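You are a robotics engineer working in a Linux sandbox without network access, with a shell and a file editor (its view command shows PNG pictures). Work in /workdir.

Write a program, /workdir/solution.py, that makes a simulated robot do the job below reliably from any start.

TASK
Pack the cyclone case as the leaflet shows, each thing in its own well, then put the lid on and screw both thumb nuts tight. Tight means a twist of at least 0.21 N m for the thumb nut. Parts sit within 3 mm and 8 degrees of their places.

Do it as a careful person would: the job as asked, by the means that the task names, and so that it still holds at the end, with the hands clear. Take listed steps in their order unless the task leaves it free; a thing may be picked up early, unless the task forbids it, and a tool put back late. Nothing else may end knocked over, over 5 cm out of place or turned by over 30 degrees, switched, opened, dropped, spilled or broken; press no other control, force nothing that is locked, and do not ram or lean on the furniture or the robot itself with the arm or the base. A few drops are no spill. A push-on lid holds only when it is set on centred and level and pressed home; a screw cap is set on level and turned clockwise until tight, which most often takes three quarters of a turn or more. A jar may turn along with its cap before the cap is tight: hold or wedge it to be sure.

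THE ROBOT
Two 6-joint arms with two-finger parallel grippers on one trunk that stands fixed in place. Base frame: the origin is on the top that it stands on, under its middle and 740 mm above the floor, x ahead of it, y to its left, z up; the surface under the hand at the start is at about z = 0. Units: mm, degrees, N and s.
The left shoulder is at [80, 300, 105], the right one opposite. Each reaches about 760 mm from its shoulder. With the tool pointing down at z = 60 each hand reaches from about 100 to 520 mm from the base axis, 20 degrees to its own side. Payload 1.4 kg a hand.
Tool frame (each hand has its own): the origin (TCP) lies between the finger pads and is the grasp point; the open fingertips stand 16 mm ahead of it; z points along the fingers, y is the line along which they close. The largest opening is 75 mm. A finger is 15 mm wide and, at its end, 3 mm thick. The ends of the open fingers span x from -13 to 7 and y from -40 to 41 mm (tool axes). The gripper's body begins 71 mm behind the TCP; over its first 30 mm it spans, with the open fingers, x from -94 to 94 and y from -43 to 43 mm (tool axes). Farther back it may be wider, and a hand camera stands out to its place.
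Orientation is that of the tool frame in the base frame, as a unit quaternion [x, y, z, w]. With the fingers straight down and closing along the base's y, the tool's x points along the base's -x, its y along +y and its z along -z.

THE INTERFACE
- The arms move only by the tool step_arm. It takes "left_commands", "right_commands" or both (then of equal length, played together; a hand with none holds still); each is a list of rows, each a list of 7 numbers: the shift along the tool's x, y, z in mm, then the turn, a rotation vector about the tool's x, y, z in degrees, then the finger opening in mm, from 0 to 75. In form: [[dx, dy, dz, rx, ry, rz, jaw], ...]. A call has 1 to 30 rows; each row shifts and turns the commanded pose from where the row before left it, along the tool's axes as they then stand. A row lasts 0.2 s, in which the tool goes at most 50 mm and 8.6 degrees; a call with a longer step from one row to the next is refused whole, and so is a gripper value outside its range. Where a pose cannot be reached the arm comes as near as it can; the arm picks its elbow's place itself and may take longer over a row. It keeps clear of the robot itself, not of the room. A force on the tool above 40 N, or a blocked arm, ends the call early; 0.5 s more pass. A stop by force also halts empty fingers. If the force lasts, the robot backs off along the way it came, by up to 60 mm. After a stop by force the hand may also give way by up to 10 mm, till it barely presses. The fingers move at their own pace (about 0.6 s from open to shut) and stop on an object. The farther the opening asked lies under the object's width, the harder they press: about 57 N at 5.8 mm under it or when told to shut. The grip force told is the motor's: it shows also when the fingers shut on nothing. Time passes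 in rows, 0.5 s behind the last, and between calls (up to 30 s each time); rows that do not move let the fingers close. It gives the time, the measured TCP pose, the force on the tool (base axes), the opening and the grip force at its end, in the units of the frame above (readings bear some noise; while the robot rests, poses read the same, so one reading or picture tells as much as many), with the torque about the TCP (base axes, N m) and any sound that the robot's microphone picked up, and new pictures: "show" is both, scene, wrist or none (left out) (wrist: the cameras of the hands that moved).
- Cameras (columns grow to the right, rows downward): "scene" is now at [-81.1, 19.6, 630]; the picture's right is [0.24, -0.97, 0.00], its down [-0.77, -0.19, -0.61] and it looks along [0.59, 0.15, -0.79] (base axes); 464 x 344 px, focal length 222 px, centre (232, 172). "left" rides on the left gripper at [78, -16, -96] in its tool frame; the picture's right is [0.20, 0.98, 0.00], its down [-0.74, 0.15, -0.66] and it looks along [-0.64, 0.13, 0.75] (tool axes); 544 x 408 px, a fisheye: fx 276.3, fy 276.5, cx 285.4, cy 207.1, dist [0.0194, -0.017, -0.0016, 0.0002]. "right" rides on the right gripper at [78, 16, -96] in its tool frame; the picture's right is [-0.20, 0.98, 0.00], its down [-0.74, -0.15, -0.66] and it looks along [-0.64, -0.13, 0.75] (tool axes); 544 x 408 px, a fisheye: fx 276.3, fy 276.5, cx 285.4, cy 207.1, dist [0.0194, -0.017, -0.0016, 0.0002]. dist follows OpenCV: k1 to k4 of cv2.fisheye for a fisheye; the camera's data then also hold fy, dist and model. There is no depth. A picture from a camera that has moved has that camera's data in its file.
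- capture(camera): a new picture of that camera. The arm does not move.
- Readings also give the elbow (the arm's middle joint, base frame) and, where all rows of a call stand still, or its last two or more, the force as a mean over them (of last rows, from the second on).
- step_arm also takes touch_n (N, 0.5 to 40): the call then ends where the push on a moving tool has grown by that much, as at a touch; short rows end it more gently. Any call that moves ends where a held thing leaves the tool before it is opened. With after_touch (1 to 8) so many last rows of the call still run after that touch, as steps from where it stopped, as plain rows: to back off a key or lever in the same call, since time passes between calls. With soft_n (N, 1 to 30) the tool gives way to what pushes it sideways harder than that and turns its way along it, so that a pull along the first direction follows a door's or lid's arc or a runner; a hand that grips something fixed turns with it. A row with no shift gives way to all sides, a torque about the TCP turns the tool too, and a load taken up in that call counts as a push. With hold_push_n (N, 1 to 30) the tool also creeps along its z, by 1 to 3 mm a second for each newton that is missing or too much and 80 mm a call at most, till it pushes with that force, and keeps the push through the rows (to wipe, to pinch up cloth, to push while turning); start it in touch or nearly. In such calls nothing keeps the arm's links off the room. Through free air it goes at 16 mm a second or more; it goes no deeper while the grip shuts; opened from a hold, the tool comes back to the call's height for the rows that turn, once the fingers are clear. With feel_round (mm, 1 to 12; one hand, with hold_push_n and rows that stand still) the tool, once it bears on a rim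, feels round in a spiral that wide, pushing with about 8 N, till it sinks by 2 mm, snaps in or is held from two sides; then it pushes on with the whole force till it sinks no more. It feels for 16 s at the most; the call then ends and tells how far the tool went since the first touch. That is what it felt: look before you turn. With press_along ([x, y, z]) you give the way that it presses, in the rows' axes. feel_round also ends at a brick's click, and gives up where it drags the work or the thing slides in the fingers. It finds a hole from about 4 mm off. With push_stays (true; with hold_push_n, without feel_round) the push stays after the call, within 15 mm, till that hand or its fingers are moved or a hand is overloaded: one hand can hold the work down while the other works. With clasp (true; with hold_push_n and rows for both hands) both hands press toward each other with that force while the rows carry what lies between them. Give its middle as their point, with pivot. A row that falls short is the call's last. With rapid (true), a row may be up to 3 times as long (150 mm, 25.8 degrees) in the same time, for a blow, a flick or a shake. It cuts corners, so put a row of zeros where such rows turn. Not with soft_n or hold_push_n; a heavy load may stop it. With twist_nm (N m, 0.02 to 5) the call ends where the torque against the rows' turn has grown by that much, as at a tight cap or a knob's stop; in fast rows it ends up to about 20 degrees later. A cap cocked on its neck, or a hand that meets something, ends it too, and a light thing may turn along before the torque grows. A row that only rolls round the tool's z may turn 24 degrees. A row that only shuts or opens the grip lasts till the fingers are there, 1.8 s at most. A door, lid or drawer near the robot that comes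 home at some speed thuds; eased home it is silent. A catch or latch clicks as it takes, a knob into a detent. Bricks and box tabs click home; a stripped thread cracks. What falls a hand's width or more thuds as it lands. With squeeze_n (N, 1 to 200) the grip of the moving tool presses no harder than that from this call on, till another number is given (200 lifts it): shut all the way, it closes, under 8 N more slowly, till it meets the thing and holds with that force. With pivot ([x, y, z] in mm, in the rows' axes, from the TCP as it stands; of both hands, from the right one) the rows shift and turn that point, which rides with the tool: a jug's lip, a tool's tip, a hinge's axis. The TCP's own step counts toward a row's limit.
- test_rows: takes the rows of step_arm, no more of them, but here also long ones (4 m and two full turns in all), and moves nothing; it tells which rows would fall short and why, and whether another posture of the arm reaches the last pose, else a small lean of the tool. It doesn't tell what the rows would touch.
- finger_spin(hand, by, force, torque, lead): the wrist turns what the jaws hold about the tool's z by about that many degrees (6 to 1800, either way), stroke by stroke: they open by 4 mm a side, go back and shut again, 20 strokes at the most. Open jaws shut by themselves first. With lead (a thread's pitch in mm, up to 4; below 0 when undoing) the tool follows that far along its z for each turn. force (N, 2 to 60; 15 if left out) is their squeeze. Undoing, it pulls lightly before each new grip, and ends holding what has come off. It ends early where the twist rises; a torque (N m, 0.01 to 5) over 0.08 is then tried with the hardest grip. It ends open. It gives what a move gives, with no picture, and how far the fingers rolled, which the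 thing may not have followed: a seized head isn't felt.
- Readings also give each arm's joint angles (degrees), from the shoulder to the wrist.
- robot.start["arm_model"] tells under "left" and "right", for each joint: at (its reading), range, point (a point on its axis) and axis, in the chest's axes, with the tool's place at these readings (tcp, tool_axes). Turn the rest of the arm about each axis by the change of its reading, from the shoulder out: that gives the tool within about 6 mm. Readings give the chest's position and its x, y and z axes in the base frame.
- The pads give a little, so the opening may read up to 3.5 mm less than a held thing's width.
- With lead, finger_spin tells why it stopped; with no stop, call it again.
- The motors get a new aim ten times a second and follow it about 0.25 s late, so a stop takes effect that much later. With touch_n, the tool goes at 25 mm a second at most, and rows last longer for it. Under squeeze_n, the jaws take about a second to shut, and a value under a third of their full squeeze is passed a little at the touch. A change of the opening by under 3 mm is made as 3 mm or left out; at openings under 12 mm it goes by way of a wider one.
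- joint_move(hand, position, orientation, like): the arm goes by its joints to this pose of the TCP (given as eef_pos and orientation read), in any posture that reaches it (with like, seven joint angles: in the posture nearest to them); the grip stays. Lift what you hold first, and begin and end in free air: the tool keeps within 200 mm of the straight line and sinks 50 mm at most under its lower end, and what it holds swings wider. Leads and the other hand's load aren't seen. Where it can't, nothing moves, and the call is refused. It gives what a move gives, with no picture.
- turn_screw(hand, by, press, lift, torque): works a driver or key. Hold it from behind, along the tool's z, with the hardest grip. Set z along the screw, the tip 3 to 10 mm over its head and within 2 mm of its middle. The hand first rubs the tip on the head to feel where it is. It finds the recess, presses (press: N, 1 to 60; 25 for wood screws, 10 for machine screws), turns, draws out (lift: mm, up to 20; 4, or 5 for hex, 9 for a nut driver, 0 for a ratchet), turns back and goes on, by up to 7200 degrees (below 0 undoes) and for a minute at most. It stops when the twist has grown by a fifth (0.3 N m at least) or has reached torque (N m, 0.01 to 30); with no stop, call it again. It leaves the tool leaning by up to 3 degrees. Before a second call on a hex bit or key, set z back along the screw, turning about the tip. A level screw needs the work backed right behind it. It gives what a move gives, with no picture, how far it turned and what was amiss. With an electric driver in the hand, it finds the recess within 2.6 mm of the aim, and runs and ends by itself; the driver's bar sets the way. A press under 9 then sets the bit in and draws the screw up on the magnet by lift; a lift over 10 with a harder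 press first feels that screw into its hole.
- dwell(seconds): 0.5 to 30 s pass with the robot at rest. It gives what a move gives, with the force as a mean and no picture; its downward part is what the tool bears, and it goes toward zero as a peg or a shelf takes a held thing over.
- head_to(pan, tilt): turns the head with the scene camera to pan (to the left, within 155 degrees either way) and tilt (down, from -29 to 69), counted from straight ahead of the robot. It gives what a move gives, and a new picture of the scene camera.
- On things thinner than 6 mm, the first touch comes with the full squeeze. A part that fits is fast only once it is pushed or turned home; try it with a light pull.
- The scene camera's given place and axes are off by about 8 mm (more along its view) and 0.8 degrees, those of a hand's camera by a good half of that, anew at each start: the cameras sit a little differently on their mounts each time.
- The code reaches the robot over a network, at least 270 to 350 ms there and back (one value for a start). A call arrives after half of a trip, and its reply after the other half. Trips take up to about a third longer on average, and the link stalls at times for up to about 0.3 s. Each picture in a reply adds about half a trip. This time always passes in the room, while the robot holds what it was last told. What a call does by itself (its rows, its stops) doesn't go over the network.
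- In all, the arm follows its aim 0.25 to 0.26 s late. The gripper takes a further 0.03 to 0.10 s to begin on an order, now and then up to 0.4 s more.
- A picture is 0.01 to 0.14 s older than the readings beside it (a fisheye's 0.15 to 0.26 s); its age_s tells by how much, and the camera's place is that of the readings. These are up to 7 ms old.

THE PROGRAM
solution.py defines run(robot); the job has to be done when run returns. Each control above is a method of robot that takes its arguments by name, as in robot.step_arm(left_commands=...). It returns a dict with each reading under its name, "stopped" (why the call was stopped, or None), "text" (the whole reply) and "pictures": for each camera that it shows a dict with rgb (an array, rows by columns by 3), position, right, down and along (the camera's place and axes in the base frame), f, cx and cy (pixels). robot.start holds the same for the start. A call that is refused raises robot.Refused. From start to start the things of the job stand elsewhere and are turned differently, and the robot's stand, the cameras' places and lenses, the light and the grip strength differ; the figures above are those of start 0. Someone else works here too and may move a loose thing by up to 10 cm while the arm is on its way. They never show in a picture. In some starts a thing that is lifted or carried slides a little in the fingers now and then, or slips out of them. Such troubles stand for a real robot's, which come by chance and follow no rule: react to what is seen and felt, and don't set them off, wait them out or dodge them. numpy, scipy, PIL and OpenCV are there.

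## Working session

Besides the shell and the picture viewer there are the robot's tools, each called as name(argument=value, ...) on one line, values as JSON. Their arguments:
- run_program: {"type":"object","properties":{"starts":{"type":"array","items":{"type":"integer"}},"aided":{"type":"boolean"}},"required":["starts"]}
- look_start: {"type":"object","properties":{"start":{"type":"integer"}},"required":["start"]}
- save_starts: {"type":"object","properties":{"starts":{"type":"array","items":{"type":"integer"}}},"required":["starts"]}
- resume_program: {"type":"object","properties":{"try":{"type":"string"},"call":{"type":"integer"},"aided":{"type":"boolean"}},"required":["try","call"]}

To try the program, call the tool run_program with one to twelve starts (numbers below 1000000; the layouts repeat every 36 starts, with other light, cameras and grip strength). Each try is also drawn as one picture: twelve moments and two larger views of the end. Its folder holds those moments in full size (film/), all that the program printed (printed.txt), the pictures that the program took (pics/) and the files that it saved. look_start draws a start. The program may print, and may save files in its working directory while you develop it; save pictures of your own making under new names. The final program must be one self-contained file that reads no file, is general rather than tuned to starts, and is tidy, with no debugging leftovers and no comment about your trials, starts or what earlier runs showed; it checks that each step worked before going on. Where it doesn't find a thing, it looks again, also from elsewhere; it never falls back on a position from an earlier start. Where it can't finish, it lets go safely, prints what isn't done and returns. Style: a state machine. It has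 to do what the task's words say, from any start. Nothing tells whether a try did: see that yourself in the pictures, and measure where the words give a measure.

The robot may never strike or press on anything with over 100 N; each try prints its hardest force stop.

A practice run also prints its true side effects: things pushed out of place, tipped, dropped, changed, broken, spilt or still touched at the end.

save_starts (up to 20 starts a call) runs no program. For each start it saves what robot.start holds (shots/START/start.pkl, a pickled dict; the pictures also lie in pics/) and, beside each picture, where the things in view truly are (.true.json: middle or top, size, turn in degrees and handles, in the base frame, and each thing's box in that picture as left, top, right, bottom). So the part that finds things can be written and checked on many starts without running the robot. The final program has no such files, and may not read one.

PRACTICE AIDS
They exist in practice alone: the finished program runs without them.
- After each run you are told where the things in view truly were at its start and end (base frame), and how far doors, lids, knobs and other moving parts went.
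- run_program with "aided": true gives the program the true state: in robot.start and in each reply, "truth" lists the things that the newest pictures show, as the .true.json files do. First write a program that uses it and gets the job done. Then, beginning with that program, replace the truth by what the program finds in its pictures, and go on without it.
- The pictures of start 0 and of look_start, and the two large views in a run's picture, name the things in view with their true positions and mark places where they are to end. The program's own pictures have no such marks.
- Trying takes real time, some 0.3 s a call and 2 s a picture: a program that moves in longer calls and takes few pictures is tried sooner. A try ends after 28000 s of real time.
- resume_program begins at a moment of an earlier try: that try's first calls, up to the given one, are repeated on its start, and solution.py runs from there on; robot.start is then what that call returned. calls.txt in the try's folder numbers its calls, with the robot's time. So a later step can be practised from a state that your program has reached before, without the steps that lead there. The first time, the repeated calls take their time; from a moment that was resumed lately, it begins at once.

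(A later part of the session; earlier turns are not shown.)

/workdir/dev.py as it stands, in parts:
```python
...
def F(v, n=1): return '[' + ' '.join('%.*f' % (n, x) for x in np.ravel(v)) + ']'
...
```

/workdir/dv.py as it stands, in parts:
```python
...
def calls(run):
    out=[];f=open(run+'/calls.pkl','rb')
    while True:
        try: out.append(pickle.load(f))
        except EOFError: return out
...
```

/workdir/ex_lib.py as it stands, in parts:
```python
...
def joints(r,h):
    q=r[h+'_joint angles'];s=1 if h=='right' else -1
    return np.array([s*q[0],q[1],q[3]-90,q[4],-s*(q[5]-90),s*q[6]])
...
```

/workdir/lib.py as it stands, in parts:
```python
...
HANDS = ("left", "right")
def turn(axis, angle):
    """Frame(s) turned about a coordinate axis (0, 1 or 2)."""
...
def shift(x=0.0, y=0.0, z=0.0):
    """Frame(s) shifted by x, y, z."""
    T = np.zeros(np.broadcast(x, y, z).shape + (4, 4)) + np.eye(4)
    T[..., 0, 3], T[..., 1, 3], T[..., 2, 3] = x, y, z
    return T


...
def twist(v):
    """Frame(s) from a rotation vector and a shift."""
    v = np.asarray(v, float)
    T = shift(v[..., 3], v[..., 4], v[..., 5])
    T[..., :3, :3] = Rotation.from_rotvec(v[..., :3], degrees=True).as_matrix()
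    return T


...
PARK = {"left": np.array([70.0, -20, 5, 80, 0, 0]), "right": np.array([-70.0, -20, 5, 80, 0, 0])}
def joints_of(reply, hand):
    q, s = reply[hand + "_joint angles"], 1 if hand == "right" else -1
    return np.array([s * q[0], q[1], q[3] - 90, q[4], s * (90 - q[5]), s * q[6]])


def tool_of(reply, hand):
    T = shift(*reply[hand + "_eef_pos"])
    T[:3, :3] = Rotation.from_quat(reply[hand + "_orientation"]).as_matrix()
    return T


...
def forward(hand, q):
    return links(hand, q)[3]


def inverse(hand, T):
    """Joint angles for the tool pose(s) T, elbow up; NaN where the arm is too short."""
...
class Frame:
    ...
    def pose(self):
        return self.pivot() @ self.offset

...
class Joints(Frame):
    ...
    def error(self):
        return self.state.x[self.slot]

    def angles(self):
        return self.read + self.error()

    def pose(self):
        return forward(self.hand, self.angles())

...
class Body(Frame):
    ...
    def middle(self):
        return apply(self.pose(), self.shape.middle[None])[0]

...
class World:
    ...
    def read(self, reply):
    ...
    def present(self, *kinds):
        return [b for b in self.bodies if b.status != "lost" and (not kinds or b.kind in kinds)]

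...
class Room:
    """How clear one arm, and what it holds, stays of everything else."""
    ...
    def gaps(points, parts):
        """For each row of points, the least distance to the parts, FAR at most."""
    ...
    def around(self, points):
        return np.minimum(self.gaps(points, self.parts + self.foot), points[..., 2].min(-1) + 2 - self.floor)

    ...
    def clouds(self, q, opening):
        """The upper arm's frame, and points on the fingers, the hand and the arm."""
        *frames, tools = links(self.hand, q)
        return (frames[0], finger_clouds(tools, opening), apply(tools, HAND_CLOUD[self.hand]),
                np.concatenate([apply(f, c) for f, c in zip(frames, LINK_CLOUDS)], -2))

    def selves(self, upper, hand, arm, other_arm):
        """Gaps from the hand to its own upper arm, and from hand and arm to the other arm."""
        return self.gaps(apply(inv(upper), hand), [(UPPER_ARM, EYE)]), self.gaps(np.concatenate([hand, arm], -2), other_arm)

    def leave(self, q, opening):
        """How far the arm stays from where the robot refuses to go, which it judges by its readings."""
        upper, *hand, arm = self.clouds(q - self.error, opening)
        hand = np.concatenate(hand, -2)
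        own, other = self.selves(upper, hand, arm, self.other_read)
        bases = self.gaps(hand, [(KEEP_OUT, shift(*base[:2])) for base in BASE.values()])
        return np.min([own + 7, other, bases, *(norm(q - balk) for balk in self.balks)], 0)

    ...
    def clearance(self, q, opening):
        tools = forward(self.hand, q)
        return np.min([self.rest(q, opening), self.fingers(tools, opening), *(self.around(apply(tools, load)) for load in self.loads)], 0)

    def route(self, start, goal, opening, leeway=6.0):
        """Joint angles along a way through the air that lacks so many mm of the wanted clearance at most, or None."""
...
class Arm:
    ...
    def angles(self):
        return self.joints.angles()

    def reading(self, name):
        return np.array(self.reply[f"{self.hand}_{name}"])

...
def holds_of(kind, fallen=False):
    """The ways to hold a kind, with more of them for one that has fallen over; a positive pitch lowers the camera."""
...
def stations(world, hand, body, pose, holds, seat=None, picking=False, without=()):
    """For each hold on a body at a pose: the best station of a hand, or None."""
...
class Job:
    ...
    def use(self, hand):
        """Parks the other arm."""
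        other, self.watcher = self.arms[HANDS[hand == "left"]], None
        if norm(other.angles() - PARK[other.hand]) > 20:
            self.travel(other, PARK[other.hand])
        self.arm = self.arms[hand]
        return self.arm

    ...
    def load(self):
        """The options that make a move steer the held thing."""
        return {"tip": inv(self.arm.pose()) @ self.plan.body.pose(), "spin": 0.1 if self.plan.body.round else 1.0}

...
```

```bash
cd /workdir; cat > t.py <<'E'
import sys;sys.argv=['x'];exec(open('rp.py').read())
C=dv.calls('runs/035_start31')
T=None
for i,(n,k,r) in enumerate(C):
    if i<393 or i>426: continue
    if 'left_commands' in k:
        if 'commanded pose is now the measured' in r['text']: T=tool_of(r,'left')
        elif T is not None:
            for row in k['left_commands']: T=T@twist(np.r_[row[3:6],row[:3]])
        print(i,len(k['left_commands']),'cmd',F(inverse('left',T)),'read',F(joints_of(r,'left')),'F',F(r['left_contact_force'],0),F(r['left_moment'],2),r['left_width'],'OUT' if 'reach' in r['text'] else '')
print(C[418][2]['text'])
E
python t.py | cut -c1-220; sed -n '/^\[39[0-9] /,/^\[42[0-9] /p' runs/035_start31/log.txt | cut -c1-200
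```

```text
393 1 cmd [-11.2 41.6 -46.0 71.8 -5.8 109.4] read [-11.2 41.5 -45.9 71.7 -5.8 109.4] F [3 -0 2] [-0.02 -0.02 0.02] 0.0 
394 1 cmd [-11.2 41.6 -46.0 71.8 -5.8 109.4] read [-11.2 41.5 -45.9 71.7 -5.9 109.4] F [0 -0 1] [0.02 -0.02 0.02] 74.8 
395 1 cmd [-11.2 41.6 -46.0 71.8 -5.8 109.4] read [-11.2 41.5 -45.9 71.7 -5.9 109.4] F [0 -0 0] [-0.02 0.02 0.01] 74.8 
396 5 cmd [-23.6 36.1 -35.2 79.5 22.6 99.6] read [-23.3 37.0 -35.5 79.3 22.1 99.7] F [8 -4 3] [-0.06 0.05 -0.03] 74.8 
397 1 cmd [-23.6 36.1 -35.2 79.5 22.6 99.6] read [-23.4 37.1 -35.5 79.3 22.1 99.7] F [5 -4 2] [-0.04 0.02 -0.05] 74.8 
398 29 cmd [-8.5 40.2 -38.7 74.0 -0.0 -58.0] read [-8.8 38.7 -37.3 73.1 0.1 -57.7] F [-10 1 -4] [0.07 -0.05 0.01] 74.8 
399 1 cmd [-8.5 40.2 -38.7 74.0 -0.0 -58.0] read [-8.8 38.9 -37.2 73.1 0.2 -57.7] F [-5 0 -3] [0.00 -0.04 0.02] 74.8 
400 4 cmd [-8.4 56.1 -51.8 80.4 1.2 -57.3] read [-8.5 54.8 -50.1 74.5 0.8 -57.5] F [-13 2 -5] [-0.14 -0.51 0.01] 74.8 
401 1 cmd [-8.4 56.1 -51.8 80.4 1.2 -57.3] read [-8.5 54.8 -50.2 74.5 0.9 -57.5] F [-13 2 -5] [-0.09 -0.52 0.01] 74.8 
402 6 cmd [-8.8 58.1 -55.0 82.2 1.0 -57.4] read [-8.6 56.6 -54.0 73.4 0.6 -57.7] F [-5 0 -2] [-0.13 -0.73 0.02] 74.8 
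403 6 cmd [-8.7 58.6 -55.6 89.0 1.0 -57.3] read [-8.5 57.1 -53.9 74.0 0.3 -57.7] F [9 -0 4] [-0.05 -0.83 -0.05] 74.8 
404 6 cmd [-8.7 58.6 -56.0 89.0 1.2 -57.3] read [-8.5 57.3 -54.4 73.9 0.8 -57.7] F [5 -1 0] [-0.15 -1.11 -0.03] 74.8 
405 6 cmd [-8.7 59.4 -50.8 88.8 1.2 -57.2] read [-8.5 56.2 -51.0 75.1 0.5 -57.7] F [4 -0 7] [0.10 -0.58 -0.02] 74.6 
406 13 cmd [-8.6 57.7 -47.1 75.6 0.8 -57.4] read [-8.5 54.7 -48.4 73.2 0.6 -57.8] F [-10 2 4] [0.18 0.21 -0.10] 74.6 
407 13 cmd [-8.6 57.9 -45.6 77.6 0.6 -57.2] read [-8.5 54.5 -47.0 75.1 0.3 -57.7] F [-6 2 7] [0.26 0.34 -0.05] 74.6 
408 9 cmd [-8.7 58.3 -45.4 74.9 0.9 -57.4] read [-8.5 54.4 -46.6 74.5 0.4 -57.7] F [-5 2 9] [0.19 0.37 -0.02] 74.8 
409 9 cmd [-8.7 58.7 -45.2 74.7 0.9 -57.3] read [-8.4 54.5 -46.9 74.6 0.3 -57.5] F [9 -0 15] [0.39 0.68 -0.08] 74.6 
410 1 cmd [-8.7 58.7 -45.2 74.7 0.9 -57.3] read [-8.5 54.5 -46.8 74.6 0.3 -57.5] F [4 -1 14] [0.34 0.52 -0.05] 74.8 
411 5 cmd [-8.2 55.1 -64.6 89.2 -0.3 -58.3] read [-8.2 53.6 -63.0 68.9 -0.1 -58.0] F [-13 2 -9] [-0.19 -1.96 0.02] 74.8 
412 1 cmd [-8.2 55.1 -64.6 89.2 -0.3 -58.3] read [-8.2 54.8 -59.3 70.4 -0.1 -58.2] F [-16 1 -14] [-0.19 -1.66 -0.01] 74.8 
413 1 cmd [-8.2 55.1 -64.6 89.2 -0.3 -58.3] read [-8.2 54.8 -59.3 70.4 -0.1 -58.2] F [-15 3 -13] [-0.19 -1.64 -0.04] 74.8 
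414 28 cmd [-11.3 43.9 -40.5 88.6 0.7 109.7] read [-11.0 44.2 -39.3 79.1 0.4 109.1] F [-2 1 -3] [-0.21 -0.82 0.09] 74.8 
415 1 cmd [-11.3 43.9 -40.5 88.6 0.7 109.7] read [-11.0 44.1 -39.2 79.1 0.3 109.1] F [2 -1 -3] [-0.19 -0.82 0.04] 74.8 
416 3 cmd [-11.3 56.6 -52.0 85.9 1.1 109.9] read [-11.0 55.6 -51.2 74.5 0.6 109.6] F [-16 4 -7] [-0.27 -1.11 0.03] 74.8 
417 1 cmd [-11.3 56.6 -52.0 85.9 1.1 109.9] read [-11.0 55.6 -51.1 74.4 0.6 109.6] F [-15 3 -6] [-0.23 -1.09 0.03] 74.8 
418 4 cmd [-11.1 45.3 -46.4 90.3 0.4 109.8] read [-11.0 46.1 -43.8 78.3 0.6 109.6] F [6 -1 0] [-0.17 -0.82 0.02] 74.8 OUT
419 3 cmd [-11.0 44.4 -48.7 100.2 0.2 109.9] read [-11.0 44.9 -40.8 78.8 0.5 109.6] F [5 -2 -0] [-0.16 -0.83 0.02] 74.8 OUT
420 1 cmd [-11.0 44.4 -48.7 100.2 0.2 109.9] read [-11.0 44.9 -40.8 78.8 0.5 109.6] F [5 -1 -2] [-0.19 -0.89 0.03] 74.8 
421 2 cmd [-11.1 nan nan nan 0.4 110.0] read [-11.0 44.1 -39.6 79.1 0.5 109.7] F [6 -0 -1] [-0.12 -0.83 0.00] 74.8 OUT
422 1 cmd [-11.1 nan nan nan 0.4 110.0] read [-11.0 44.1 -39.6 79.1 0.5 109.7] F [5 -0 -0] [-0.15 -0.84 0.03] 74.8 
423 1 cmd [-11.1 nan nan nan 0.4 110.0] read [-11.0 44.1 -39.5 79.1 0.5 109.7] F [5 -1 -1] [-0.14 -0.82 0.03] 74.8 
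424 27 cmd [-14.2 nan nan nan 12.5 -55.8] read [-11.0 43.1 -37.4 79.4 0.5 108.4] F [2 -0 -2] [-0.17 -0.79 -0.03] 74.8 OUT
425 1 cmd [-14.2 nan nan nan 12.5 -55.8] read [-11.0 43.1 -37.4 79.4 0.5 108.5] F [4 -1 -1] [-0.19 -0.78 -0.01] 74.8 
426 2 cmd [-14.8 nan nan nan 11.8 -55.8] read [-11.0 42.7 -36.5 79.6 0.5 108.5] F [5 -1 -2] [-0.18 -0.80 -0.03] 74.8 OUT
t: 923.0
left_eef_pos: [570.1, 244.6, 104.4]
left_orientation: [0.865, 0.495, 0.066, 0.05]
left_contact_force: [6.3, -1.2, 0.1]
left_moment: [-0.17, -0.82, 0.02]
left_width: 74.8
left_finger_force: 0.1
left_joint angles: [11.0, 46.1, 0.0, 46.2, 78.3, 90.6, -109.6]
left_elbow: [266.1, 260.0, 288.1]
left hand out of reach, approached as far as the arm can: row 4 (row 4: joint 4 at its end (1 is at the shoulder); short by 17.0 mm and 1.0 degrees)
right_eef_pos: [136.3, -508.8, 242.0]
right_orientation: [0.585, 0.775, -0.127, 0.205]
right_contact_force: [1.0, 1.1, -0.1]
right_moment: [0.03, 0.0, -0.02]
right_width: 42.0
right_finger_force: 0.1
right_joint angles: [-71.4, -20.4, 0.0, 95.1, 77.4, 88.8, 3.0]
right_elbow: [37.0, -231.7, 352.0]
left joints allow a turn about the tool's z of: [0.0, 0.0]
chest position: [0.1, 0.0, 104.9]
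chest axes: [[1.0, 0.0, 0.0], [0.0, 1.0, 0.0], [0.0, 0.0, 1.0]]
head pan, tilt: [5.4, 58.2]
[390 853]    plunge approach tin [-0.1 6.7 -2.6 -0.4] [-0.2 0.2 -1.5 -0.5] -> [-0.1 0.8 -1.4 0.6] F [0 0 2]
[390 853] approach > grip  cpu 2
[390 853]    at [0.8 -1.4 0.6]
[391 855] grip > lift 23.7 cpu 0
[392 858] SETBACK lift Setback('stopped in row 4 (left hand): the held thing left the tool; the commanded pose is now the measured one')
[392 858] lift > recover  cpu 0
[395 861]    look tin loose fit 1.3 132/154 err [-0.5 0.5 -0.0] tilt 90/90 +tin[542 232 12]
[395 861] recover > choose  cpu 1
[395 861] choose > survey  cpu 0
[397 865]    look 
[397 865] survey > survey  cpu 1
[397 865] survey > choose  cpu 0
[397 865] choose > approach tin left cost 105 lean 0 open 75 at [541 232 12] -> table[115 74 12] cpu 3
[399 876]    look tin loose fit 0.8 127/137 err [0.1 1.0 -0.1] tilt 90/90
[401 880]    look tin loose fit 1.4 132/158 err [-0.7 0.5 -0.1] tilt 90/90
[405 889]    plunge approach tin [-0.1 -29.2 4.5 0.2] [-0.1 -25.6 4.0 4.7] [-0.2 -28.1 2.9 4.3] -> [-0.2 -12.2 1.4 -20.2] F [4 -0 7]
[409 901] SETBACK approach Setback("the hand didn't get to the tin")
[409 901] approach > recover  cpu 1
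[413 906]    look tin loose fit 1.5 100/145 err [-0.7 1.6 0.1] tilt 90/90
[413 906] recover > choose  cpu 1
[413 906] choose > approach tin left cost 128 lean 0 open 75 at [542 227 12] -> table[115 74 12] cpu 2
[415 917]    look tin loose fit 1.1 121/150 err [-0.5 1.4 0.1] tilt 90/90
[417 920]    look tin loose fit 1.2 101/115 err [-0.0 0.4 -0.1] tilt 90/90
[419 924] SETBACK approach Setback('out of reach')
[419 924] approach > recover  cpu 1
[423 928]    look tin loose fit 1.2 122/150 err [-0.1 0.8 -0.1] tilt 90/90
```

```bash
cd /workdir; cat > j4.py <<'E'
import sys;runs=sys.argv[1:];sys.argv=['x'];exec(open('rp.py').read())
import matplotlib;matplotlib.use('Agg');import matplotlib.pyplot as P
fig,ax=P.subplots(len(runs),4,figsize=(17,4*len(runs)),squeeze=False)
for a,run in zip(ax,runs):
    C=dv.calls('runs/'+run)
    for hi,h in enumerate(HANDS):
        T=tool_of(C[0][2],h);D=[]
        for i,(n,k,r) in enumerate(C):
            if h+'_commands' not in k: continue
            if 'commanded pose is now the measured' in r['text']: T=tool_of(r,h);continue
            if 'out of reach' in r['text']: T=None
            if T is None: continue
            for row in k[h+'_commands']: T=T@twist(np.r_[row[3:6],row[:3]])
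            q=joints_of(r,h);D.append(np.r_[i,q,inverse(h,T)-q])
        D=np.array(D);m=D[:,4]>60
        s=a[2*hi].scatter(D[m,3],D[m,4],c=D[m,10],s=12,cmap='jet',vmin=-2,vmax=12);a[2*hi].set_title(run+' '+h+' q4 vs q3')
        a[2*hi+1].scatter(D[m,4]+D[m,10],D[m,4],c=D[m,3],s=12,cmap='jet',vmin=-65,vmax=10);a[2*hi+1].set_title('read vs cmd, colour q3');a[2*hi+1].grid()
P.tight_layout();P.savefig('v/o.png',dpi=70)
E
python j4.py 035_start31 2>&1 | tail -3
```

```text
    import matplotlib;matplotlib.use('Agg');import matplotlib.pyplot as P
    ^^^^^^^^^^^^^^^^^
ModuleNotFoundError: No module named 'matplotlib'
```

```bash
cd /workdir; cat > j4.py <<'E'
import sys;runs=sys.argv[1:];sys.argv=['x'];exec(open('rp.py').read())
def data(run,h):
    C=dv.calls(run);T=tool_of(C[0][2],h);D=[]
    for i,(n,k,r) in enumerate(C):
        if h+'_commands' not in k: continue
        if 'commanded pose is now the measured' in r['text']: T=tool_of(r,h);continue
        if 'out of reach' in r['text']: T=None
        if T is None: continue
        for row in k[h+'_commands']: T=T@twist(np.r_[row[3:6],row[:3]])
        q=joints_of(r,h);D.append(np.r_[i,q,inverse(h,T)-q,r[h+'_moment'],r[h+'_contact_force']])
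    return np.array(D)
if len(runs)==1:
    D=data('runs/'+runs[0],'left');D=D[D[:,10]>2.5]
    for d in D[np.argsort(D[:,3])][::2]: print(int(d[0]),F(d[1:7]),F(d[7:13]),F(d[13:16],2),F(d[16:],0))
else:
  for run in runs:
    ck=sorted(glob.glob(run+'/ck_*'))[-1];w=load(ck,None).world
    o=run
    for h in HANDS:
        D=data(run,h);o+='  %s err4 %.1f maxread %.1f n(lag>4) %d maxlag %.1f'%(h,w.joints[h].error()[3],D[:,4].max(),(D[:,10]>4).sum(),np.nanmax(D[:,10]))
    print(o)
E
python j4.py 035_start31 2>&1 | cut -c1-200 | head -70; python j4.py runs/035_start* runs/032_start* | cut -c1-200
```

```text
411 [-8.2 53.6 -63.0 68.9 -0.1 -58.0] [0.0 1.5 -1.6 20.3 -0.2 -0.3] [-0.19 -1.96 0.02] [-13 2 -9]
188 [-23.6 48.5 -61.3 72.8 10.4 -21.0] [0.0 2.8 -5.7 3.8 0.2 -0.3] [-0.08 -0.13 -0.06] [-7 4 -5]
413 [-8.2 54.8 -59.3 70.4 -0.1 -58.2] [0.0 0.3 -5.3 18.8 -0.2 -0.1] [-0.19 -1.64 -0.04] [-15 3 -13]
402 [-8.6 56.6 -54.0 73.4 0.6 -57.7] [-0.2 1.5 -1.0 8.8 0.4 0.3] [-0.13 -0.73 0.02] [-5 0 -2]
416 [-11.0 55.6 -51.2 74.5 0.6 109.6] [-0.3 1.0 -0.8 11.4 0.5 0.3] [-0.27 -1.11 0.03] [-16 4 -7]
405 [-8.5 56.2 -51.0 75.1 0.5 -57.7] [-0.2 3.2 0.2 13.7 0.7 0.5] [0.10 -0.58 -0.02] [4 -0 7]
400 [-8.5 54.8 -50.1 74.5 0.8 -57.5] [0.1 1.3 -1.7 5.9 0.4 0.2] [-0.14 -0.51 0.01] [-13 2 -5]
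502 [-23.6 49.1 -49.6 80.2 44.7 -93.7] [-0.0 -1.1 -0.1 7.0 0.7 0.7] [-0.35 -0.66 0.03] [7 -2 -1]
49 [-18.9 42.0 -48.3 78.5 -0.3 -93.1] [0.1 -1.3 -1.5 9.7 -0.3 -0.3] [-0.24 -0.90 -0.02] [-4 0 -7]
143 [-23.9 41.0 -48.0 79.1 -0.2 -71.6] [0.2 -0.7 -2.4 9.9 -0.8 -0.2] [-0.30 -0.87 0.00] [-3 1 -8]
87 [-24.4 45.9 -46.1 78.3 0.3 -72.6] [0.1 -0.4 0.5 6.8 -0.5 -0.4] [-0.26 -0.74 -0.06] [-13 6 -8]
93 [-24.5 45.6 -45.5 78.5 0.6 -72.1] [0.0 -0.1 0.1 8.9 -0.1 -0.2] [-0.46 -0.83 -0.06] [-13 6 -9]
90 [-24.6 45.1 -44.2 79.0 -0.1 -72.6] [-0.2 0.4 -0.4 9.2 0.1 0.6] [-0.36 -0.79 0.02] [-1 0 -4]
147 [-35.1 44.6 -43.8 79.9 -0.5 73.2] [-0.0 0.1 0.1 7.4 0.7 0.2] [-0.47 -0.61 0.04] [-4 2 -4]
146 [-35.1 44.4 -43.3 79.9 -0.5 73.2] [-0.0 0.3 -0.4 7.4 0.7 0.2] [-0.46 -0.65 0.05] [-12 7 -8]
92 [-24.7 45.1 -43.1 79.1 0.1 -70.2] [-0.3 1.3 0.5 9.1 0.2 0.7] [-0.11 -0.54 -0.04] [7 -4 5]
100 [-24.4 44.3 -42.7 79.1 0.4 -71.9] [0.1 0.5 -1.2 8.9 -0.3 -0.3] [-0.34 -0.75 -0.02] [-7 3 -6]
103 [-24.6 44.2 -42.6 79.3 0.1 -72.6] [-0.2 0.9 -1.4 9.1 0.2 0.6] [-0.37 -0.67 0.04] [-4 3 -3]
96 [-24.3 44.7 -42.5 79.2 0.2 -71.5] [-0.3 0.4 -1.1 9.1 0.2 0.4] [-0.30 -0.75 0.02] [-6 3 -5]
161 [-35.6 35.4 -42.4 81.4 0.9 71.7] [-0.3 -0.0 -1.2 7.6 0.2 -0.3] [-0.42 -0.52 -0.05] [0 2 -3]
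121 [-24.2 43.9 -42.2 79.3 -0.0 -72.8] [-0.1 1.2 -1.7 9.3 0.1 0.5] [-0.36 -0.68 0.06] [0 0 -2]
156 [-35.4 43.7 -42.1 80.2 0.3 72.2] [0.2 0.9 -0.7 8.1 -0.0 -0.4] [-0.45 -0.67 -0.09] [-8 5 -6]
131 [-24.6 43.9 -42.1 79.2 0.5 -72.8] [-0.2 -0.3 0.7 7.8 -0.1 0.4] [-0.39 -0.85 0.04] [-14 6 -10]
149 [-34.8 43.8 -42.1 80.1 -0.0 72.9] [0.0 0.5 -0.2 7.3 0.1 -0.7] [-0.38 -0.59 -0.05] [-3 0 -4]
137 [-24.2 43.5 -41.9 79.4 0.3 -73.7] [-0.1 0.1 0.3 7.8 0.1 0.6] [-0.38 -0.70 0.01] [-3 1 -4]
127 [-24.4 43.9 -41.9 79.3 0.1 -72.3] [-0.2 1.0 -1.5 9.4 0.0 0.3] [-0.44 -0.76 0.06] [-11 5 -8]
101 [-24.6 44.2 -41.8 79.3 0.4 -72.7] [-0.2 -0.1 0.6 6.5 0.1 0.5] [-0.29 -0.57 0.03] [2 0 -1]
155 [-35.5 43.7 -41.8 80.2 0.3 72.2] [0.2 0.5 -0.3 7.2 -0.0 -0.2] [-0.41 -0.56 0.00] [-4 4 -6]
124 [-24.2 44.1 -41.8 79.3 -0.0 -72.1] [-0.1 0.2 -2.1 9.3 0.5 -0.3] [-0.39 -0.75 0.01] [-7 3 -7]
123 [-24.1 44.1 -41.7 79.3 -0.0 -72.1] [-0.2 0.2 -2.2 9.3 0.5 -0.3] [-0.37 -0.71 -0.05] [-5 1 -5]
139 [-24.0 44.1 -41.6 79.4 0.1 -73.3] [-0.1 0.9 -2.0 9.3 0.0 0.4] [-0.33 -0.72 0.04] [1 -0 -2]
126 [-24.4 43.7 -41.5 79.5 0.2 -72.4] [-0.2 0.9 -1.3 9.1 0.0 0.4] [-0.34 -0.65 0.06] [2 0 -3]
110 [-24.4 44.3 -41.5 79.4 0.2 -70.1] [-0.0 1.2 0.8 8.5 0.1 0.9] [-0.24 -0.69 0.00] [1 1 3]
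118 [-24.4 44.0 -41.4 79.4 0.1 -72.5] [0.0 0.1 -1.7 9.1 0.3 -0.3] [-0.37 -0.71 -0.01] [-1 1 -4]
107 [-24.6 43.5 -41.4 79.4 0.5 -72.6] [0.0 0.1 0.7 6.6 0.0 0.5] [-0.26 -0.55 0.06] [1 0 -2]
39 [-19.2 43.2 -41.3 79.0 0.4 -97.2] [-0.1 -0.1 1.0 4.9 0.3 0.4] [-0.16 -0.47 0.04] [1 0 -0]
133 [-24.6 43.8 -41.3 79.5 -0.0 -72.5] [-0.1 0.9 -2.2 9.2 0.1 0.3] [-0.39 -0.76 0.04] [-8 4 -7]
150 [-34.9 43.6 -41.3 80.2 0.2 72.9] [0.0 1.2 -1.6 8.3 0.1 -0.8] [-0.37 -0.56 -0.03] [-3 3 -3]
152 [-35.1 44.5 -41.2 80.1 0.1 71.0] [-0.2 0.3 -2.6 8.0 0.1 1.4] [-0.93 -1.29 -0.04] [-13 9 -9]
135 [-24.5 43.6 -41.2 79.5 -0.0 -72.7] [0.3 0.3 -2.1 9.2 0.2 -0.3] [-0.36 -0.66 -0.09] [2 -1 -4]
113 [-24.7 43.2 -41.1 79.5 0.4 -72.8] [-0.3 0.2 0.5 6.7 0.0 0.5] [-0.31 -0.57 0.05] [0 1 -3]
108 [-24.4 43.8 -41.0 79.4 0.2 -72.4] [0.1 0.8 -1.4 9.1 0.0 0.6] [-0.35 -0.77 0.05] [-2 0 -4]
151 [-34.9 44.3 -40.7 80.0 0.2 70.4] [0.1 1.1 0.7 5.7 0.1 -0.8] [-0.12 -0.16 -0.01] [-1 1 -1]
44 [-19.1 42.8 -40.6 79.1 0.2 -95.8] [-0.1 -0.1 0.6 4.4 0.2 0.6] [-0.17 -0.43 0.09] [0 1 -2]
134 [-24.7 43.9 -40.5 79.4 -0.1 -70.8] [-0.2 1.6 -0.7 8.9 0.3 1.1] [-0.33 -0.72 0.12] [-3 2 -1]
140 [-24.1 43.7 -40.2 79.5 -0.2 -71.2] [-0.2 2.0 -1.0 9.1 0.4 0.8] [-0.28 -0.67 0.01] [-4 3 -0]
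45 [-19.1 42.7 -40.1 79.3 0.4 -95.6] [-0.1 0.0 0.2 5.2 0.2 0.5] [-0.21 -0.45 0.04] [6 -2 1]
414 [-11.0 44.2 -39.3 79.1 0.4 109.1] [-0.3 -0.3 -1.2 9.5 0.3 0.6] [-0.21 -0.82 0.09] [-2 1 -3]
40 [-19.2 42.6 -38.6 78.4 0.6 -95.2] [-0.1 0.8 1.8 2.9 0.2 0.7] [0.09 -0.10 0.04] [6 -2 7]
158 [-35.2 44.3 -36.4 75.2 0.4 69.3] [0.1 -1.5 1.7 3.0 -0.5 -1.0] [0.00 -0.08 -0.06] [9 -6 2]
145 [-35.7 33.4 -36.1 82.0 -0.9 68.9] [-0.1 -0.7 -0.9 6.7 0.1 0.7] [-0.35 -0.50 0.05] [4 -3 -2]
159 [-35.2 42.8 -32.9 72.7 0.1 71.4] [-0.2 0.3 -0.2 5.1 -0.3 -0.4] [-0.09 -0.12 0.05] [2 -1 -0]
504 [-35.4 -11.7 27.5 83.0 -36.0 -55.1] [0.3 -0.8 0.6 3.1 -1.6 0.6] [-0.09 -0.20 0.04] [2 -4 -1]
runs/035_start31  left err4 5.6 maxread 84.1 n(lag>4) 94 maxlag 20.3  right err4 2.2 maxread 86.8 n(lag>4) 0 maxlag 2.2
runs/035_start38  left err4 -1.7 maxread 87.6 n(lag>4) 0 maxlag 2.5  right err4 0.3 maxread 87.6 n(lag>4) 0 maxlag 1.4
runs/035_start46  left err4 0.0 maxread 87.8 n(lag>4) 0 maxlag 2.0  right err4 -0.9 maxread 86.6 n(lag>4) 0 maxlag 0.4
runs/035_start47  left err4 0.2 maxread 87.9 n(lag>4) 0 maxlag 2.2  right err4 1.3 maxread 87.5 n(lag>4) 0 maxlag 1.7
runs/035_start48  left err4 1.5 maxread 87.9 n(lag>4) 0 maxlag 2.2  right err4 1.2 maxread 87.5 n(lag>4) 0 maxlag 1.4
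runs/035_start49  left err4 1.6 maxread 87.5 n(lag>4) 0 maxlag 2.2  right err4 0.4 maxread 87.4 n(lag>4) 0 maxlag 2.1
runs/035_start50  left err4 1.1 maxread 87.6 n(lag>4) 0 maxlag 2.0  right err4 -2.6 maxread 82.6 n(lag>4) 0 maxlag 1.1
runs/035_start52  left err4 -0.6 maxread 87.8 n(lag>4) 0 maxlag 1.6  right err4 -0.3 maxread 87.1 n(lag>4) 0 maxlag 0.6
runs/035_start54  left err4 -3.0 maxread 88.0 n(lag>4) 0 maxlag 2.7  right err4 -0.9 maxread 88.0 n(lag>4) 0 maxlag 1.1
runs/035_start55  left err4 0.5 maxread 87.9 n(lag>4) 0 maxlag 2.0  right err4 -2.9 maxread 86.3 n(lag>4) 0 maxlag 0.7
runs/035_start56  left err4 1.0 maxread 87.7 n(lag>4) 2 maxlag 4.7  right err4 3.9 maxread 84.9 n(lag>4) 0 maxlag 3.9
runs/035_start57  left err4 -1.1 maxread 87.6 n(lag>4) 0 maxlag 1.7  right err4 -0.8 maxread 81.2 n(lag>4) 0 maxlag 0.9
runs/032_start31  left err4 6.4 maxread 82.7 n(lag>4) 2 maxlag 6.9  right err4 2.3 maxread 80.2 n(lag>4) 0 maxlag 0.6
runs/032_start36  left err4 2.3 maxread 87.6 n(lag>4) 0 maxlag 3.0  right err4 -2.9 maxread 88.0 n(lag>4) 0 maxlag 0.7
runs/032_start38  left err4 -1.9 maxread 87.8 n(lag>4) 0 maxlag 2.0  right err4 0.0 maxread 87.4 n(lag>4) 0 maxlag 1.1
runs/032_start40  left err4 1.4 maxread 88.1 n(lag>4) 0 maxlag 1.6  right err4 -0.9 maxread 81.5 n(lag>4) 0 maxlag 1.3
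runs/032_start41  left err4 2.9 maxread 86.2 n(lag>4) 4 maxlag 5.5  right err4 1.7 maxread 87.5 n(lag>4) 0 maxlag 1.1
runs/032_start42  left err4 1.3 maxread 87.6 n(lag>4) 0 maxlag 1.9  right err4 4.1 maxread 80.1 n(lag>4) 0 maxlag 0.4
runs/032_start43  left err4 2.5 maxread 87.7 n(lag>4) 2 maxlag 5.6  right err4 0.1 maxread 83.9 n(lag>4) 0 maxlag 1.2
runs/032_start44  left err4 0.9 maxread 87.9 n(lag>4) 0 maxlag 3.5  right err4 -3.1 maxread 86.0 n(lag>4) 0 maxlag 1.3
runs/032_start45  left err4 -2.7 maxread 87.4 n(lag>4) 0 maxlag 2.2  right err4 -2.4 maxread 88.3 n(lag>4) 0 maxlag 2.6
runs/032_start51  left err4 -0.5 maxread 87.8 n(lag>4) 0 maxlag 1.9  right err4 -0.4 maxread 84.2 n(lag>4) 0 maxlag 0.8
runs/032_start53  left err4 -2.2 maxread 87.9 n(lag>4) 2 maxlag 4.2  right err4 -2.9 maxread 87.4 n(lag>4) 0 maxlag 1.4
runs/032_start61  left err4 -1.1 maxread 87.9 n(lag>4) 0 maxlag 2.1  right err4 -1.1 maxread 85.5 n(lag>4) 0 maxlag 0.9
```

```bash
cd /workdir; cat > t.py <<'E'
import sys;sys.argv=['x','a','b'][:1];exec(open('j4.py').read().split('if len(runs)')[0])
from scipy.optimize import least_squares
for run,h in (('035_start56','left'),('035_start56','right'),('032_start41','left'),('032_start43','left'),('032_start53','left'),('032_start36','left'),('032_start44','left')):
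    D=data('runs/'+run,h);w=load(sorted(glob.glob('runs/'+run+'/ck_*'))[-1],None).world;print(run,h,F(w.joints[h].error()))
    for d in D[(D[:,10]>2.6)][:6]: print('  ',int(d[0]),F(d[1:7]),F(d[7:13]),F(d[13:16],2),F(d[16:],0))
    E=D[(D[:,3]<-45)]
    if len(E): d=E[E[:,4].argmax()];print('   max at ext',F(d[1:7]),F(d[7:13]))
D=data('runs/035_start31','left');D=D[(D[:,10]>5)];q=D[:,1:7]
def res(p):
    T=turn(2,q[:,0])
    T=shift(*(T[:,:3,0]*p[0]+Z*p[1]).T)@forward('left',q)
    return np.nan_to_num(inverse('left',T)[:,3]+p[2]-90,nan=30)
r=least_squares(res,[0,0,5],loss='soft_l1');print(r.x,np.percentile(abs(r.fun),[50,90,100]))
E
python t.py | cut -c1-200
```

```text
035_start56 left [0.0 0.2 0.3 1.0 -2.4 -0.7]
   166 [-74.4 49.7 -61.4 71.5 12.9 -18.6] [0.2 3.0 -5.9 2.7 -0.6 0.6] [0.03 0.00 0.06] [0 -1 1]
   167 [-74.5 49.7 -61.5 71.5 12.9 -18.6] [0.3 3.0 -5.8 2.7 -0.6 0.6] [0.03 0.00 0.02] [-0 2 -1]
   175 [-24.5 50.5 -63.5 80.4 24.0 -43.9] [0.3 4.6 -9.5 4.7 0.6 -0.7] [-0.04 0.00 -0.05] [-8 4 -5]
   176 [-24.4 50.5 -63.5 80.4 24.1 -43.9] [0.2 4.6 -9.5 4.7 0.5 -0.7] [-0.04 -0.04 -0.02] [-5 2 -4]
   177 [-24.5 53.1 -57.3 73.2 24.7 -46.4] [0.1 3.9 -6.5 2.7 0.7 -0.6] [0.01 0.07 -0.05] [7 -3 2]
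   178 [-24.5 53.2 -57.0 73.1 24.7 -46.4] [0.1 3.8 -6.8 2.8 0.7 -0.6] [-0.02 0.05 -0.09] [-2 1 -0]
   max at ext [-49.0 44.8 -58.9 87.2 26.1 -62.7] [-0.2 -0.3 -0.2 0.2 0.2 0.2]
035_start56 right [-1.4 0.8 0.5 3.9 -0.3 1.0]
   479 [63.5 38.4 -42.3 84.9 0.0 -70.7] [0.4 -0.3 -0.6 2.8 -0.8 0.1] [0.24 -0.09 0.06] [0 -1 -1]
   480 [63.5 38.4 -42.3 84.9 0.0 -70.7] [0.4 -0.3 -0.6 2.8 -0.8 0.1] [0.26 -0.04 0.07] [4 3 0]
   558 [54.1 31.9 -34.5 84.6 1.6 -90.5] [0.0 1.5 -1.9 2.8 -0.4 0.3] [0.20 -0.16 0.03] [-7 -8 -7]
   559 [54.1 32.0 -34.7 84.6 1.6 -90.5] [0.0 1.4 -1.7 2.8 -0.4 0.3] [0.21 -0.10 0.01] [-4 -4 -4]
   562 [52.3 35.2 -37.8 84.1 5.1 -73.8] [-0.2 1.1 -1.3 3.3 -0.0 0.0] [0.19 -0.17 -0.01] [-4 -5 -4]
   563 [52.3 35.1 -37.9 84.1 5.1 -73.7] [-0.2 1.2 -1.2 3.3 -0.0 -0.1] [0.19 -0.18 -0.07] [-4 -5 -4]
032_start41 left [-0.3 0.4 0.6 2.9 2.8 0.5]
   87 [-22.9 39.6 -45.5 84.0 -3.6 -87.6] [0.3 -1.1 -0.2 3.8 -0.5 -0.5] [-0.11 -0.34 -0.07] [7 -3 1]
   88 [-22.8 39.4 -45.5 84.0 -3.6 -87.6] [0.2 -0.9 -0.2 3.8 -0.5 -0.5] [-0.10 -0.40 0.00] [2 -1 -1]
   162 [-28.5 39.1 -44.3 84.2 -3.6 -74.6] [0.2 -0.7 -1.4 3.8 -0.3 -0.3] [-0.09 -0.31 0.05] [3 -3 -0]
   163 [-28.5 39.0 -44.3 84.2 -3.5 -74.6] [0.2 -0.6 -1.4 3.8 -0.4 -0.3] [-0.14 -0.28 0.03] [-0 -1 -3]
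   184 [-57.6 37.8 -42.9 85.4 -2.2 76.0] [-0.3 -0.7 -1.5 2.7 0.5 0.5] [-0.26 -0.11 0.03] [-2 4 -4]
   185 [-57.6 37.8 -42.9 85.4 -2.2 76.0] [-0.3 -0.7 -1.5 2.7 0.5 0.5] [-0.27 -0.09 0.01] [2 -1 -3]
   max at ext [-73.5 50.0 -53.0 85.4 7.0 112.1] [-0.3 -3.0 3.4 -0.1 -0.0 0.4]
032_start43 left [1.3 0.2 0.3 2.5 -2.2 -1.1]
   243 [-12.3 64.3 -58.1 45.4 20.0 114.9] [0.5 2.1 -4.3 2.8 -0.6 0.5] [0.01 -0.15 0.08] [-13 2 -3]
   244 [-12.3 64.3 -58.2 45.5 20.0 114.9] [0.5 2.1 -4.2 2.7 -0.6 0.5] [0.00 -0.13 0.06] [-10 2 -3]
   382 [20.6 45.6 -59.5 83.5 -15.5 47.0] [0.2 0.6 -6.6 5.5 -0.3 0.5] [0.19 -0.36 0.03] [-1 -0 -8]
   383 [20.6 45.6 -59.5 83.4 -15.5 47.0] [0.2 0.6 -6.6 5.6 -0.3 0.5] [0.17 -0.33 0.00] [-1 -1 -6]
   max at ext [-68.9 51.8 -56.2 87.7 11.2 110.4] [-0.3 -0.4 1.1 -0.7 0.5 0.6]
032_start53 left [1.4 -0.1 0.3 -2.2 -2.5 -0.7]
   163 [-65.5 48.3 -55.5 78.7 -26.3 51.4] [-0.3 1.7 -8.4 4.2 -0.4 -0.1] [-0.04 0.00 -0.04] [5 -8 1]
   164 [-65.4 48.4 -55.5 78.7 -26.3 51.4] [-0.4 1.6 -8.4 4.2 -0.4 -0.1] [-0.05 -0.01 -0.01] [2 -4 -0]
   680 [-6.9 35.4 -28.1 77.0 -26.8 75.9] [0.2 2.5 -3.7 2.7 -0.5 2.9] [-0.03 0.37 0.14] [-6 0 -0]
   684 [-7.0 35.1 -27.5 76.4 -26.9 76.1] [0.2 2.7 -4.5 3.2 -0.5 2.7] [-0.05 0.39 0.12] [-7 0 -0]
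   688 [-7.0 35.4 -28.1 77.0 -26.9 76.3] [0.2 2.6 -4.0 2.6 -0.3 2.6] [-0.15 0.42 0.14] [-1 0 -1]
   689 [-7.0 35.4 -28.1 77.0 -26.9 77.0] [0.2 2.6 -4.0 2.6 -0.3 1.9] [0.02 -0.02 0.09] [-3 0 -1]
   max at ext [-33.1 42.1 -49.5 87.9 0.2 12.3] [-0.2 -1.4 0.8 -0.4 0.3 -0.3]
032_start36 left [2.3 0.3 0.3 2.3 -0.4 -0.3]
   140 [-19.9 46.3 -60.0 83.5 15.5 -48.8] [0.1 -0.9 1.5 3.0 -0.0 -0.2] [-0.14 -0.29 0.00] [4 -2 1]
   141 [-20.0 46.3 -60.0 83.5 15.5 -48.8] [0.2 -0.9 1.5 3.0 -0.0 -0.2] [-0.16 -0.31 -0.01] [-0 0 -0]
   max at ext [-63.6 43.6 -45.2 87.1 0.1 103.6] [-0.0 -1.1 -0.2 1.0 -0.2 -0.0]
032_start44 left [1.5 0.2 0.1 0.9 0.6 1.9]
   877 [-11.5 36.9 -32.7 81.6 -15.5 80.1] [0.0 3.4 -5.4 3.4 -0.2 1.4] [0.14 0.60 0.10] [-4 0 0]
   878 [-11.5 36.9 -32.8 81.5 -15.5 80.0] [0.0 3.4 -5.3 3.5 -0.2 1.5] [-0.01 -0.03 0.01] [0 -0 0]
   max at ext [-24.2 42.3 -50.8 87.6 17.3 -64.0] [-0.2 -1.2 0.3 -0.2 0.0 0.1]
[2.9  1.85 9.37] [0.23 4.22 6.94]
```

```bash
cd /workdir; sed -n '/^\[630 /,/^\[791 /p' runs/035_start31/log.txt | grep -v "look match" | cut -c1-190 | head -70
```

```text
[630 1378]    look candle loose fit 3.3 15/17 err [-0.0 -0.3 -0.8] tilt 1/0
[630 1378] release > choose  cpu 0
[630 1378] choose > approach matchbox left cost 5 lean 0 open 38 at [152 -83 27] -> (43, -71) cpu 1
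[637 1394]    plunge approach matchbox [0.1 0.2 3.1 3.6] [0.0 0.7 -1.0 -0.9] -> [0.1 0.7 0.3 -2.2] F [-1 1 1]
[637 1394] approach > grip  cpu 0
[637 1394]    at [0.7 0.3 -2.2]
[638 1396] grip > lift 15.6 cpu 0
[640 1399] lift > carry  cpu 0
[642 1405] carry > fit  cpu 0
[643 1406]    lower 49 foot [-0.3 0.8 47.6] tilt 0.4 F [-1 3 -0]
[648 1416]    plunge fit matchbox [-0.1 1.5 -0.8 2.2] [0.1 -1.9 -0.2 -1.4] [0.0 0.0 -0.5 0.0] -> [0.0 0.2 -0.4 -9.8] F [1 -2 9]
[649 1418]    lower 49 foot [-2.4 -13.1 48.6] tilt 2.2 F [-1 -1 -3]
[653 1425]    plunge fit matchbox [-0.2 -1.0 4.2 0.2] [0.1 -0.3 -0.4 -0.8] -> [-0.1 -0.1 -0.8 -9.4] F [0 -3 10]
[654 1426]    lower 49 foot [1.5 -7.7 47.4] tilt 1.5 F [-2 4 -4]
[659 1436]    plunge fit matchbox [0.0 -3.4 6.0 -0.8] [-0.2 1.1 -0.5 0.7] [-0.2 0.8 -1.0 0.7] -> [-0.3 -0.5 -0.2 -9.8] F [1 -3 9]
[660 1437]    lower 49 foot [-0.3 -6.9 47.3] tilt 1.4 F [-0 1 -4]
[665 1447]    plunge fit matchbox [-0.1 -3.4 5.6 -1.9] [0.1 -0.9 0.9 0.0] [0.1 -0.1 -0.3 -0.0] -> [-0.0 -0.6 -0.4 -9.7] F [1 -2 10]
[666 1448]    lower 49 foot [-1.0 -6.1 49.9] tilt 1.1 F [-1 1 -4]
[671 1458]    plunge fit matchbox [-0.1 -5.9 7.1 -2.1] [-0.0 1.0 0.5 0.2] [-0.0 -0.4 -0.0 -0.1] -> [-0.1 -0.5 -0.6 -9.3] F [0 -4 10]
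[672 1459]    lower 49 foot [-1.8 -2.4 49.8] tilt 0.8 F [0 1 -3]
[677 1469]    plunge fit matchbox [-0.1 -5.0 8.0 -0.8] [-0.1 -0.1 0.5 -0.9] [0.0 -0.7 0.3 -1.5] -> [0.1 -0.7 0.4 -9.1] F [2 -3 10]
[678 1470]    lower 49 foot [0.2 -1.7 50.5] tilt 0.4 F [-1 1 -3]
[683 1480]    plunge fit matchbox [0.1 -5.6 7.9 -2.7] [-0.2 -0.3 0.4 0.3] [-0.2 -0.4 -0.3 0.4] -> [-0.2 -0.5 -0.2 -9.6] F [1 -3 11]
[684 1481]    lower 49 foot [0.0 -3.4 49.7] tilt 0.8 F [-1 2 -4]
[689 1490]    plunge fit matchbox [-0.3 -6.9 9.5 -2.9] [0.2 0.9 0.1 0.8] [0.1 -0.0 -0.5 0.5] -> [0.1 0.0 0.2 -10.1] F [2 -2 11]
[690 1492]    lower 49 foot [-1.2 -1.5 49.6] tilt 0.6 F [-2 4 -4]
[695 1502]    plunge fit matchbox [0.0 -7.2 9.0 -3.4] [-0.0 1.6 -0.1 -0.3] [0.0 0.1 0.6 0.0] -> [-0.1 -0.3 0.4 -10.7] F [2 -3 11]
[695 1502] SETBACK fit Setback("the matchbox doesn't go into its seat")
[695 1502] fit > recover  cpu 3
[698 1505] recover > carry  cpu 0
[700 1513] carry > fit  cpu 0
[701 1515]    lower 49 foot [-1.3 10.5 51.9] tilt 1.9 F [1 -1 3]
[706 1525]    plunge fit matchbox [-0.2 -3.4 3.0 -0.8] [0.2 0.1 0.8 1.1] [-0.0 -0.0 -0.8 0.0] -> [0.0 0.9 0.5 -10.8] F [3 -1 12]
[707 1526]    lower 49 foot [1.5 -8.2 47.4] tilt 1.5 F [-2 1 -4]
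[712 1536]    plunge fit matchbox [0.2 -3.5 3.7 -0.6] [-0.1 -0.7 -1.1 1.0] [-0.3 -1.1 0.2 0.1] -> [-0.0 -1.1 0.3 -10.7] F [2 0 10]
[713 1537]    lower 49 foot [0.6 -6.6 48.8] tilt 1.2 F [-4 3 -3]
[718 1547]    plunge fit matchbox [-0.4 -6.1 3.5 -0.6] [0.2 -0.9 1.0 -0.7] [0.2 -0.5 0.9 -0.1] -> [0.2 0.4 1.1 -10.6] F [1 1 11]
[719 1548]    lower 49 foot [1.6 -5.5 49.6] tilt 1.0 F [-3 2 -3]
[724 1557]    plunge fit matchbox [-0.1 -8.0 4.7 0.4] [0.0 -0.6 0.9 -2.1] [-0.3 0.1 -0.1 0.3] -> [-0.3 -0.2 -0.2 -10.8] F [1 -1 10]
[725 1558]    lower 49 foot [-0.2 -1.8 50.8] tilt 0.2 F [-5 3 -2]
[730 1568]    plunge fit matchbox [-0.4 -9.6 4.1 -0.4] [0.2 0.7 0.9 -0.3] [0.3 0.7 1.0 0.1] -> [0.2 0.8 0.6 -10.7] F [2 0 10]
[731 1569]    lower 49 foot [0.3 -3.2 48.2] tilt 0.5 F [-5 2 -2]
[736 1579]    plunge fit matchbox [-0.2 -8.1 4.7 0.1] [-0.2 -0.3 0.8 -0.5] [0.1 -1.3 0.3 0.2] -> [-0.1 -0.9 0.3 -11.1] F [-1 2 8]
[737 1580]    lower 49 foot [-0.1 -3.1 48.8] tilt 0.5 F [-3 4 -4]
[742 1590]    plunge fit matchbox [-0.1 -8.9 4.7 -0.3] [-0.1 -0.8 1.0 -0.6] [0.1 0.4 0.1 -0.2] -> [-0.1 0.7 0.8 -10.8] F [3 -1 11]
[743 1591]    lower 49 foot [-0.0 -0.6 50.3] tilt 0.4 F [-3 3 -3]
[747 1599]    plunge fit matchbox [-0.3 -9.5 5.4 -0.8] [0.1 -0.2 0.0 1.1] -> [-0.0 -0.9 0.4 -11.3] F [2 -1 12]
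[748 1600]    lower 49 foot [-0.7 -3.6 47.7] tilt 0.6 F [-1 -0 -4]
[753 1610]    plunge fit matchbox [-0.0 -10.3 5.4 -0.3] [-0.4 -0.6 1.0 -0.4] [-0.0 -0.4 0.6 -0.4] -> [0.0 0.5 0.2 -10.4] F [2 1 10]
[753 1610] SETBACK fit Setback("the matchbox doesn't go into its seat")
[753 1610] fit > recover  cpu 3
[756 1613] recover > carry  cpu 0
[758 1618] carry > set_down  cpu 0
[760 1622] set_down > release  cpu 0
[763 1626] release > choose  cpu 0
[763 1626] choose > approach matchbox right cost 20 lean 25 open 38 at [124 -107 27] -> (43, -71) cpu 1
[770 1650]    plunge approach matchbox [-0.1 -2.1 0.7 3.7] -> [0.2 0.1 -1.0 -0.2] F [-1 0 2]
[770 1650] approach > grip  cpu 3
[770 1650]    at [0.1 -1.0 -0.2]
[771 1653] grip > lift 15.5 cpu 0
[773 1656] lift > carry  cpu 0
[775 1666] carry > fit  cpu 3
[776 1668]    lower 49 foot [-2.7 0.6 46.9] tilt 0.2 F [3 7 2]
[781 1678]    plunge fit matchbox [-0.0 -1.8 -1.9 -1.2] [-0.3 0.4 0.4 -0.7] [-0.1 -1.0 1.4 -0.6] -> [-0.0 -1.0 -0.4 -10.7] F [2 1 8]
[782 1679]    lower 49 foot [0.8 2.6 49.6] tilt 0.2 F [-3 -5 -3]
[787 1689]    plunge fit matchbox [-0.1 -1.9 -1.7 -1.0] [-0.0 -0.2 1.2 2.3] [0.1 -0.1 0.0 -0.1] -> [0.2 -0.2 -0.9 -2.2] F [0 -0 2]
[787 1689] fit > sink  cpu 1
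[788 1690]    lower 13 foot [-2.0 0.5 14.4] tilt 0.1 F [-0 1 2]
[788 1690] sink > release  cpu 0
```

```bash
cd /workdir; cat > t.py <<'E'
import sys;sys.argv=['x'];exec(open('rp.py').read())
job=load('runs/035_start31/ck_0791_choose.pkl',None);w=job.world
for b in w.present():
    if b.status!='packed': print(b.kind,b.status,b.middle().round(),b.pose()[:3,2].round(2))
print('balks',w.balks)
a=job.arms['right'];q=a.angles();print(q,a.reading('width'))
room=Room(w,'right',parked=False)
for qq in (q,PARK['right']):
    upper,fingers,hand,arm=room.clouds(qq[None],38)
    print(room.clearance(qq[None],38),'leave',room.leave(qq[None],38),'hand',room.around(hand),'arm',room.gaps(arm,room.parts),room.selves(upper,hand,arm,room.other_arm))
print(room.route(q,PARK['right'],38,13))
b=w.present('bandage')[0]
for h in HANDS:
    holds=holds_of('bandage');S=stations(w,h,b,b.pose(),holds,picking=True);print(h,[(p,round(s.cost)) for s,p in zip(S,holds.pitch) if s])
E
python t.py | cut -c1-250
```

```text
case loose [354.  86.  51.] [0. 0. 1.]
leaflet loose [532. -84. 133.] [-0. -0.  1.]
matchbox loose [273. 105.  39.] [ 0.01 -0.01  1.  ]
bandage loose [ 137. -252.   27.] [-0.  0.  1.]
nut loose [ 251. -126.   10.] [ 0. -0.  1.]
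nut loose [ 319. -130.   10.] [ 0. -0.  1.]
lid loose [494. 459.  43.] [ 0. -0.  1.]
balks {'left': [], 'right': []}
[ 63.04  29.91 -27.86  63.45  -7.21  16.85] 24.4
[12.76] leave [30.] hand [30.] arm [20.76] (array([30.]), array([30.]))
[13.5] leave [30.] hand [30.] arm [21.5] (array([30.]), array([30.]))
None
left []
right []
```

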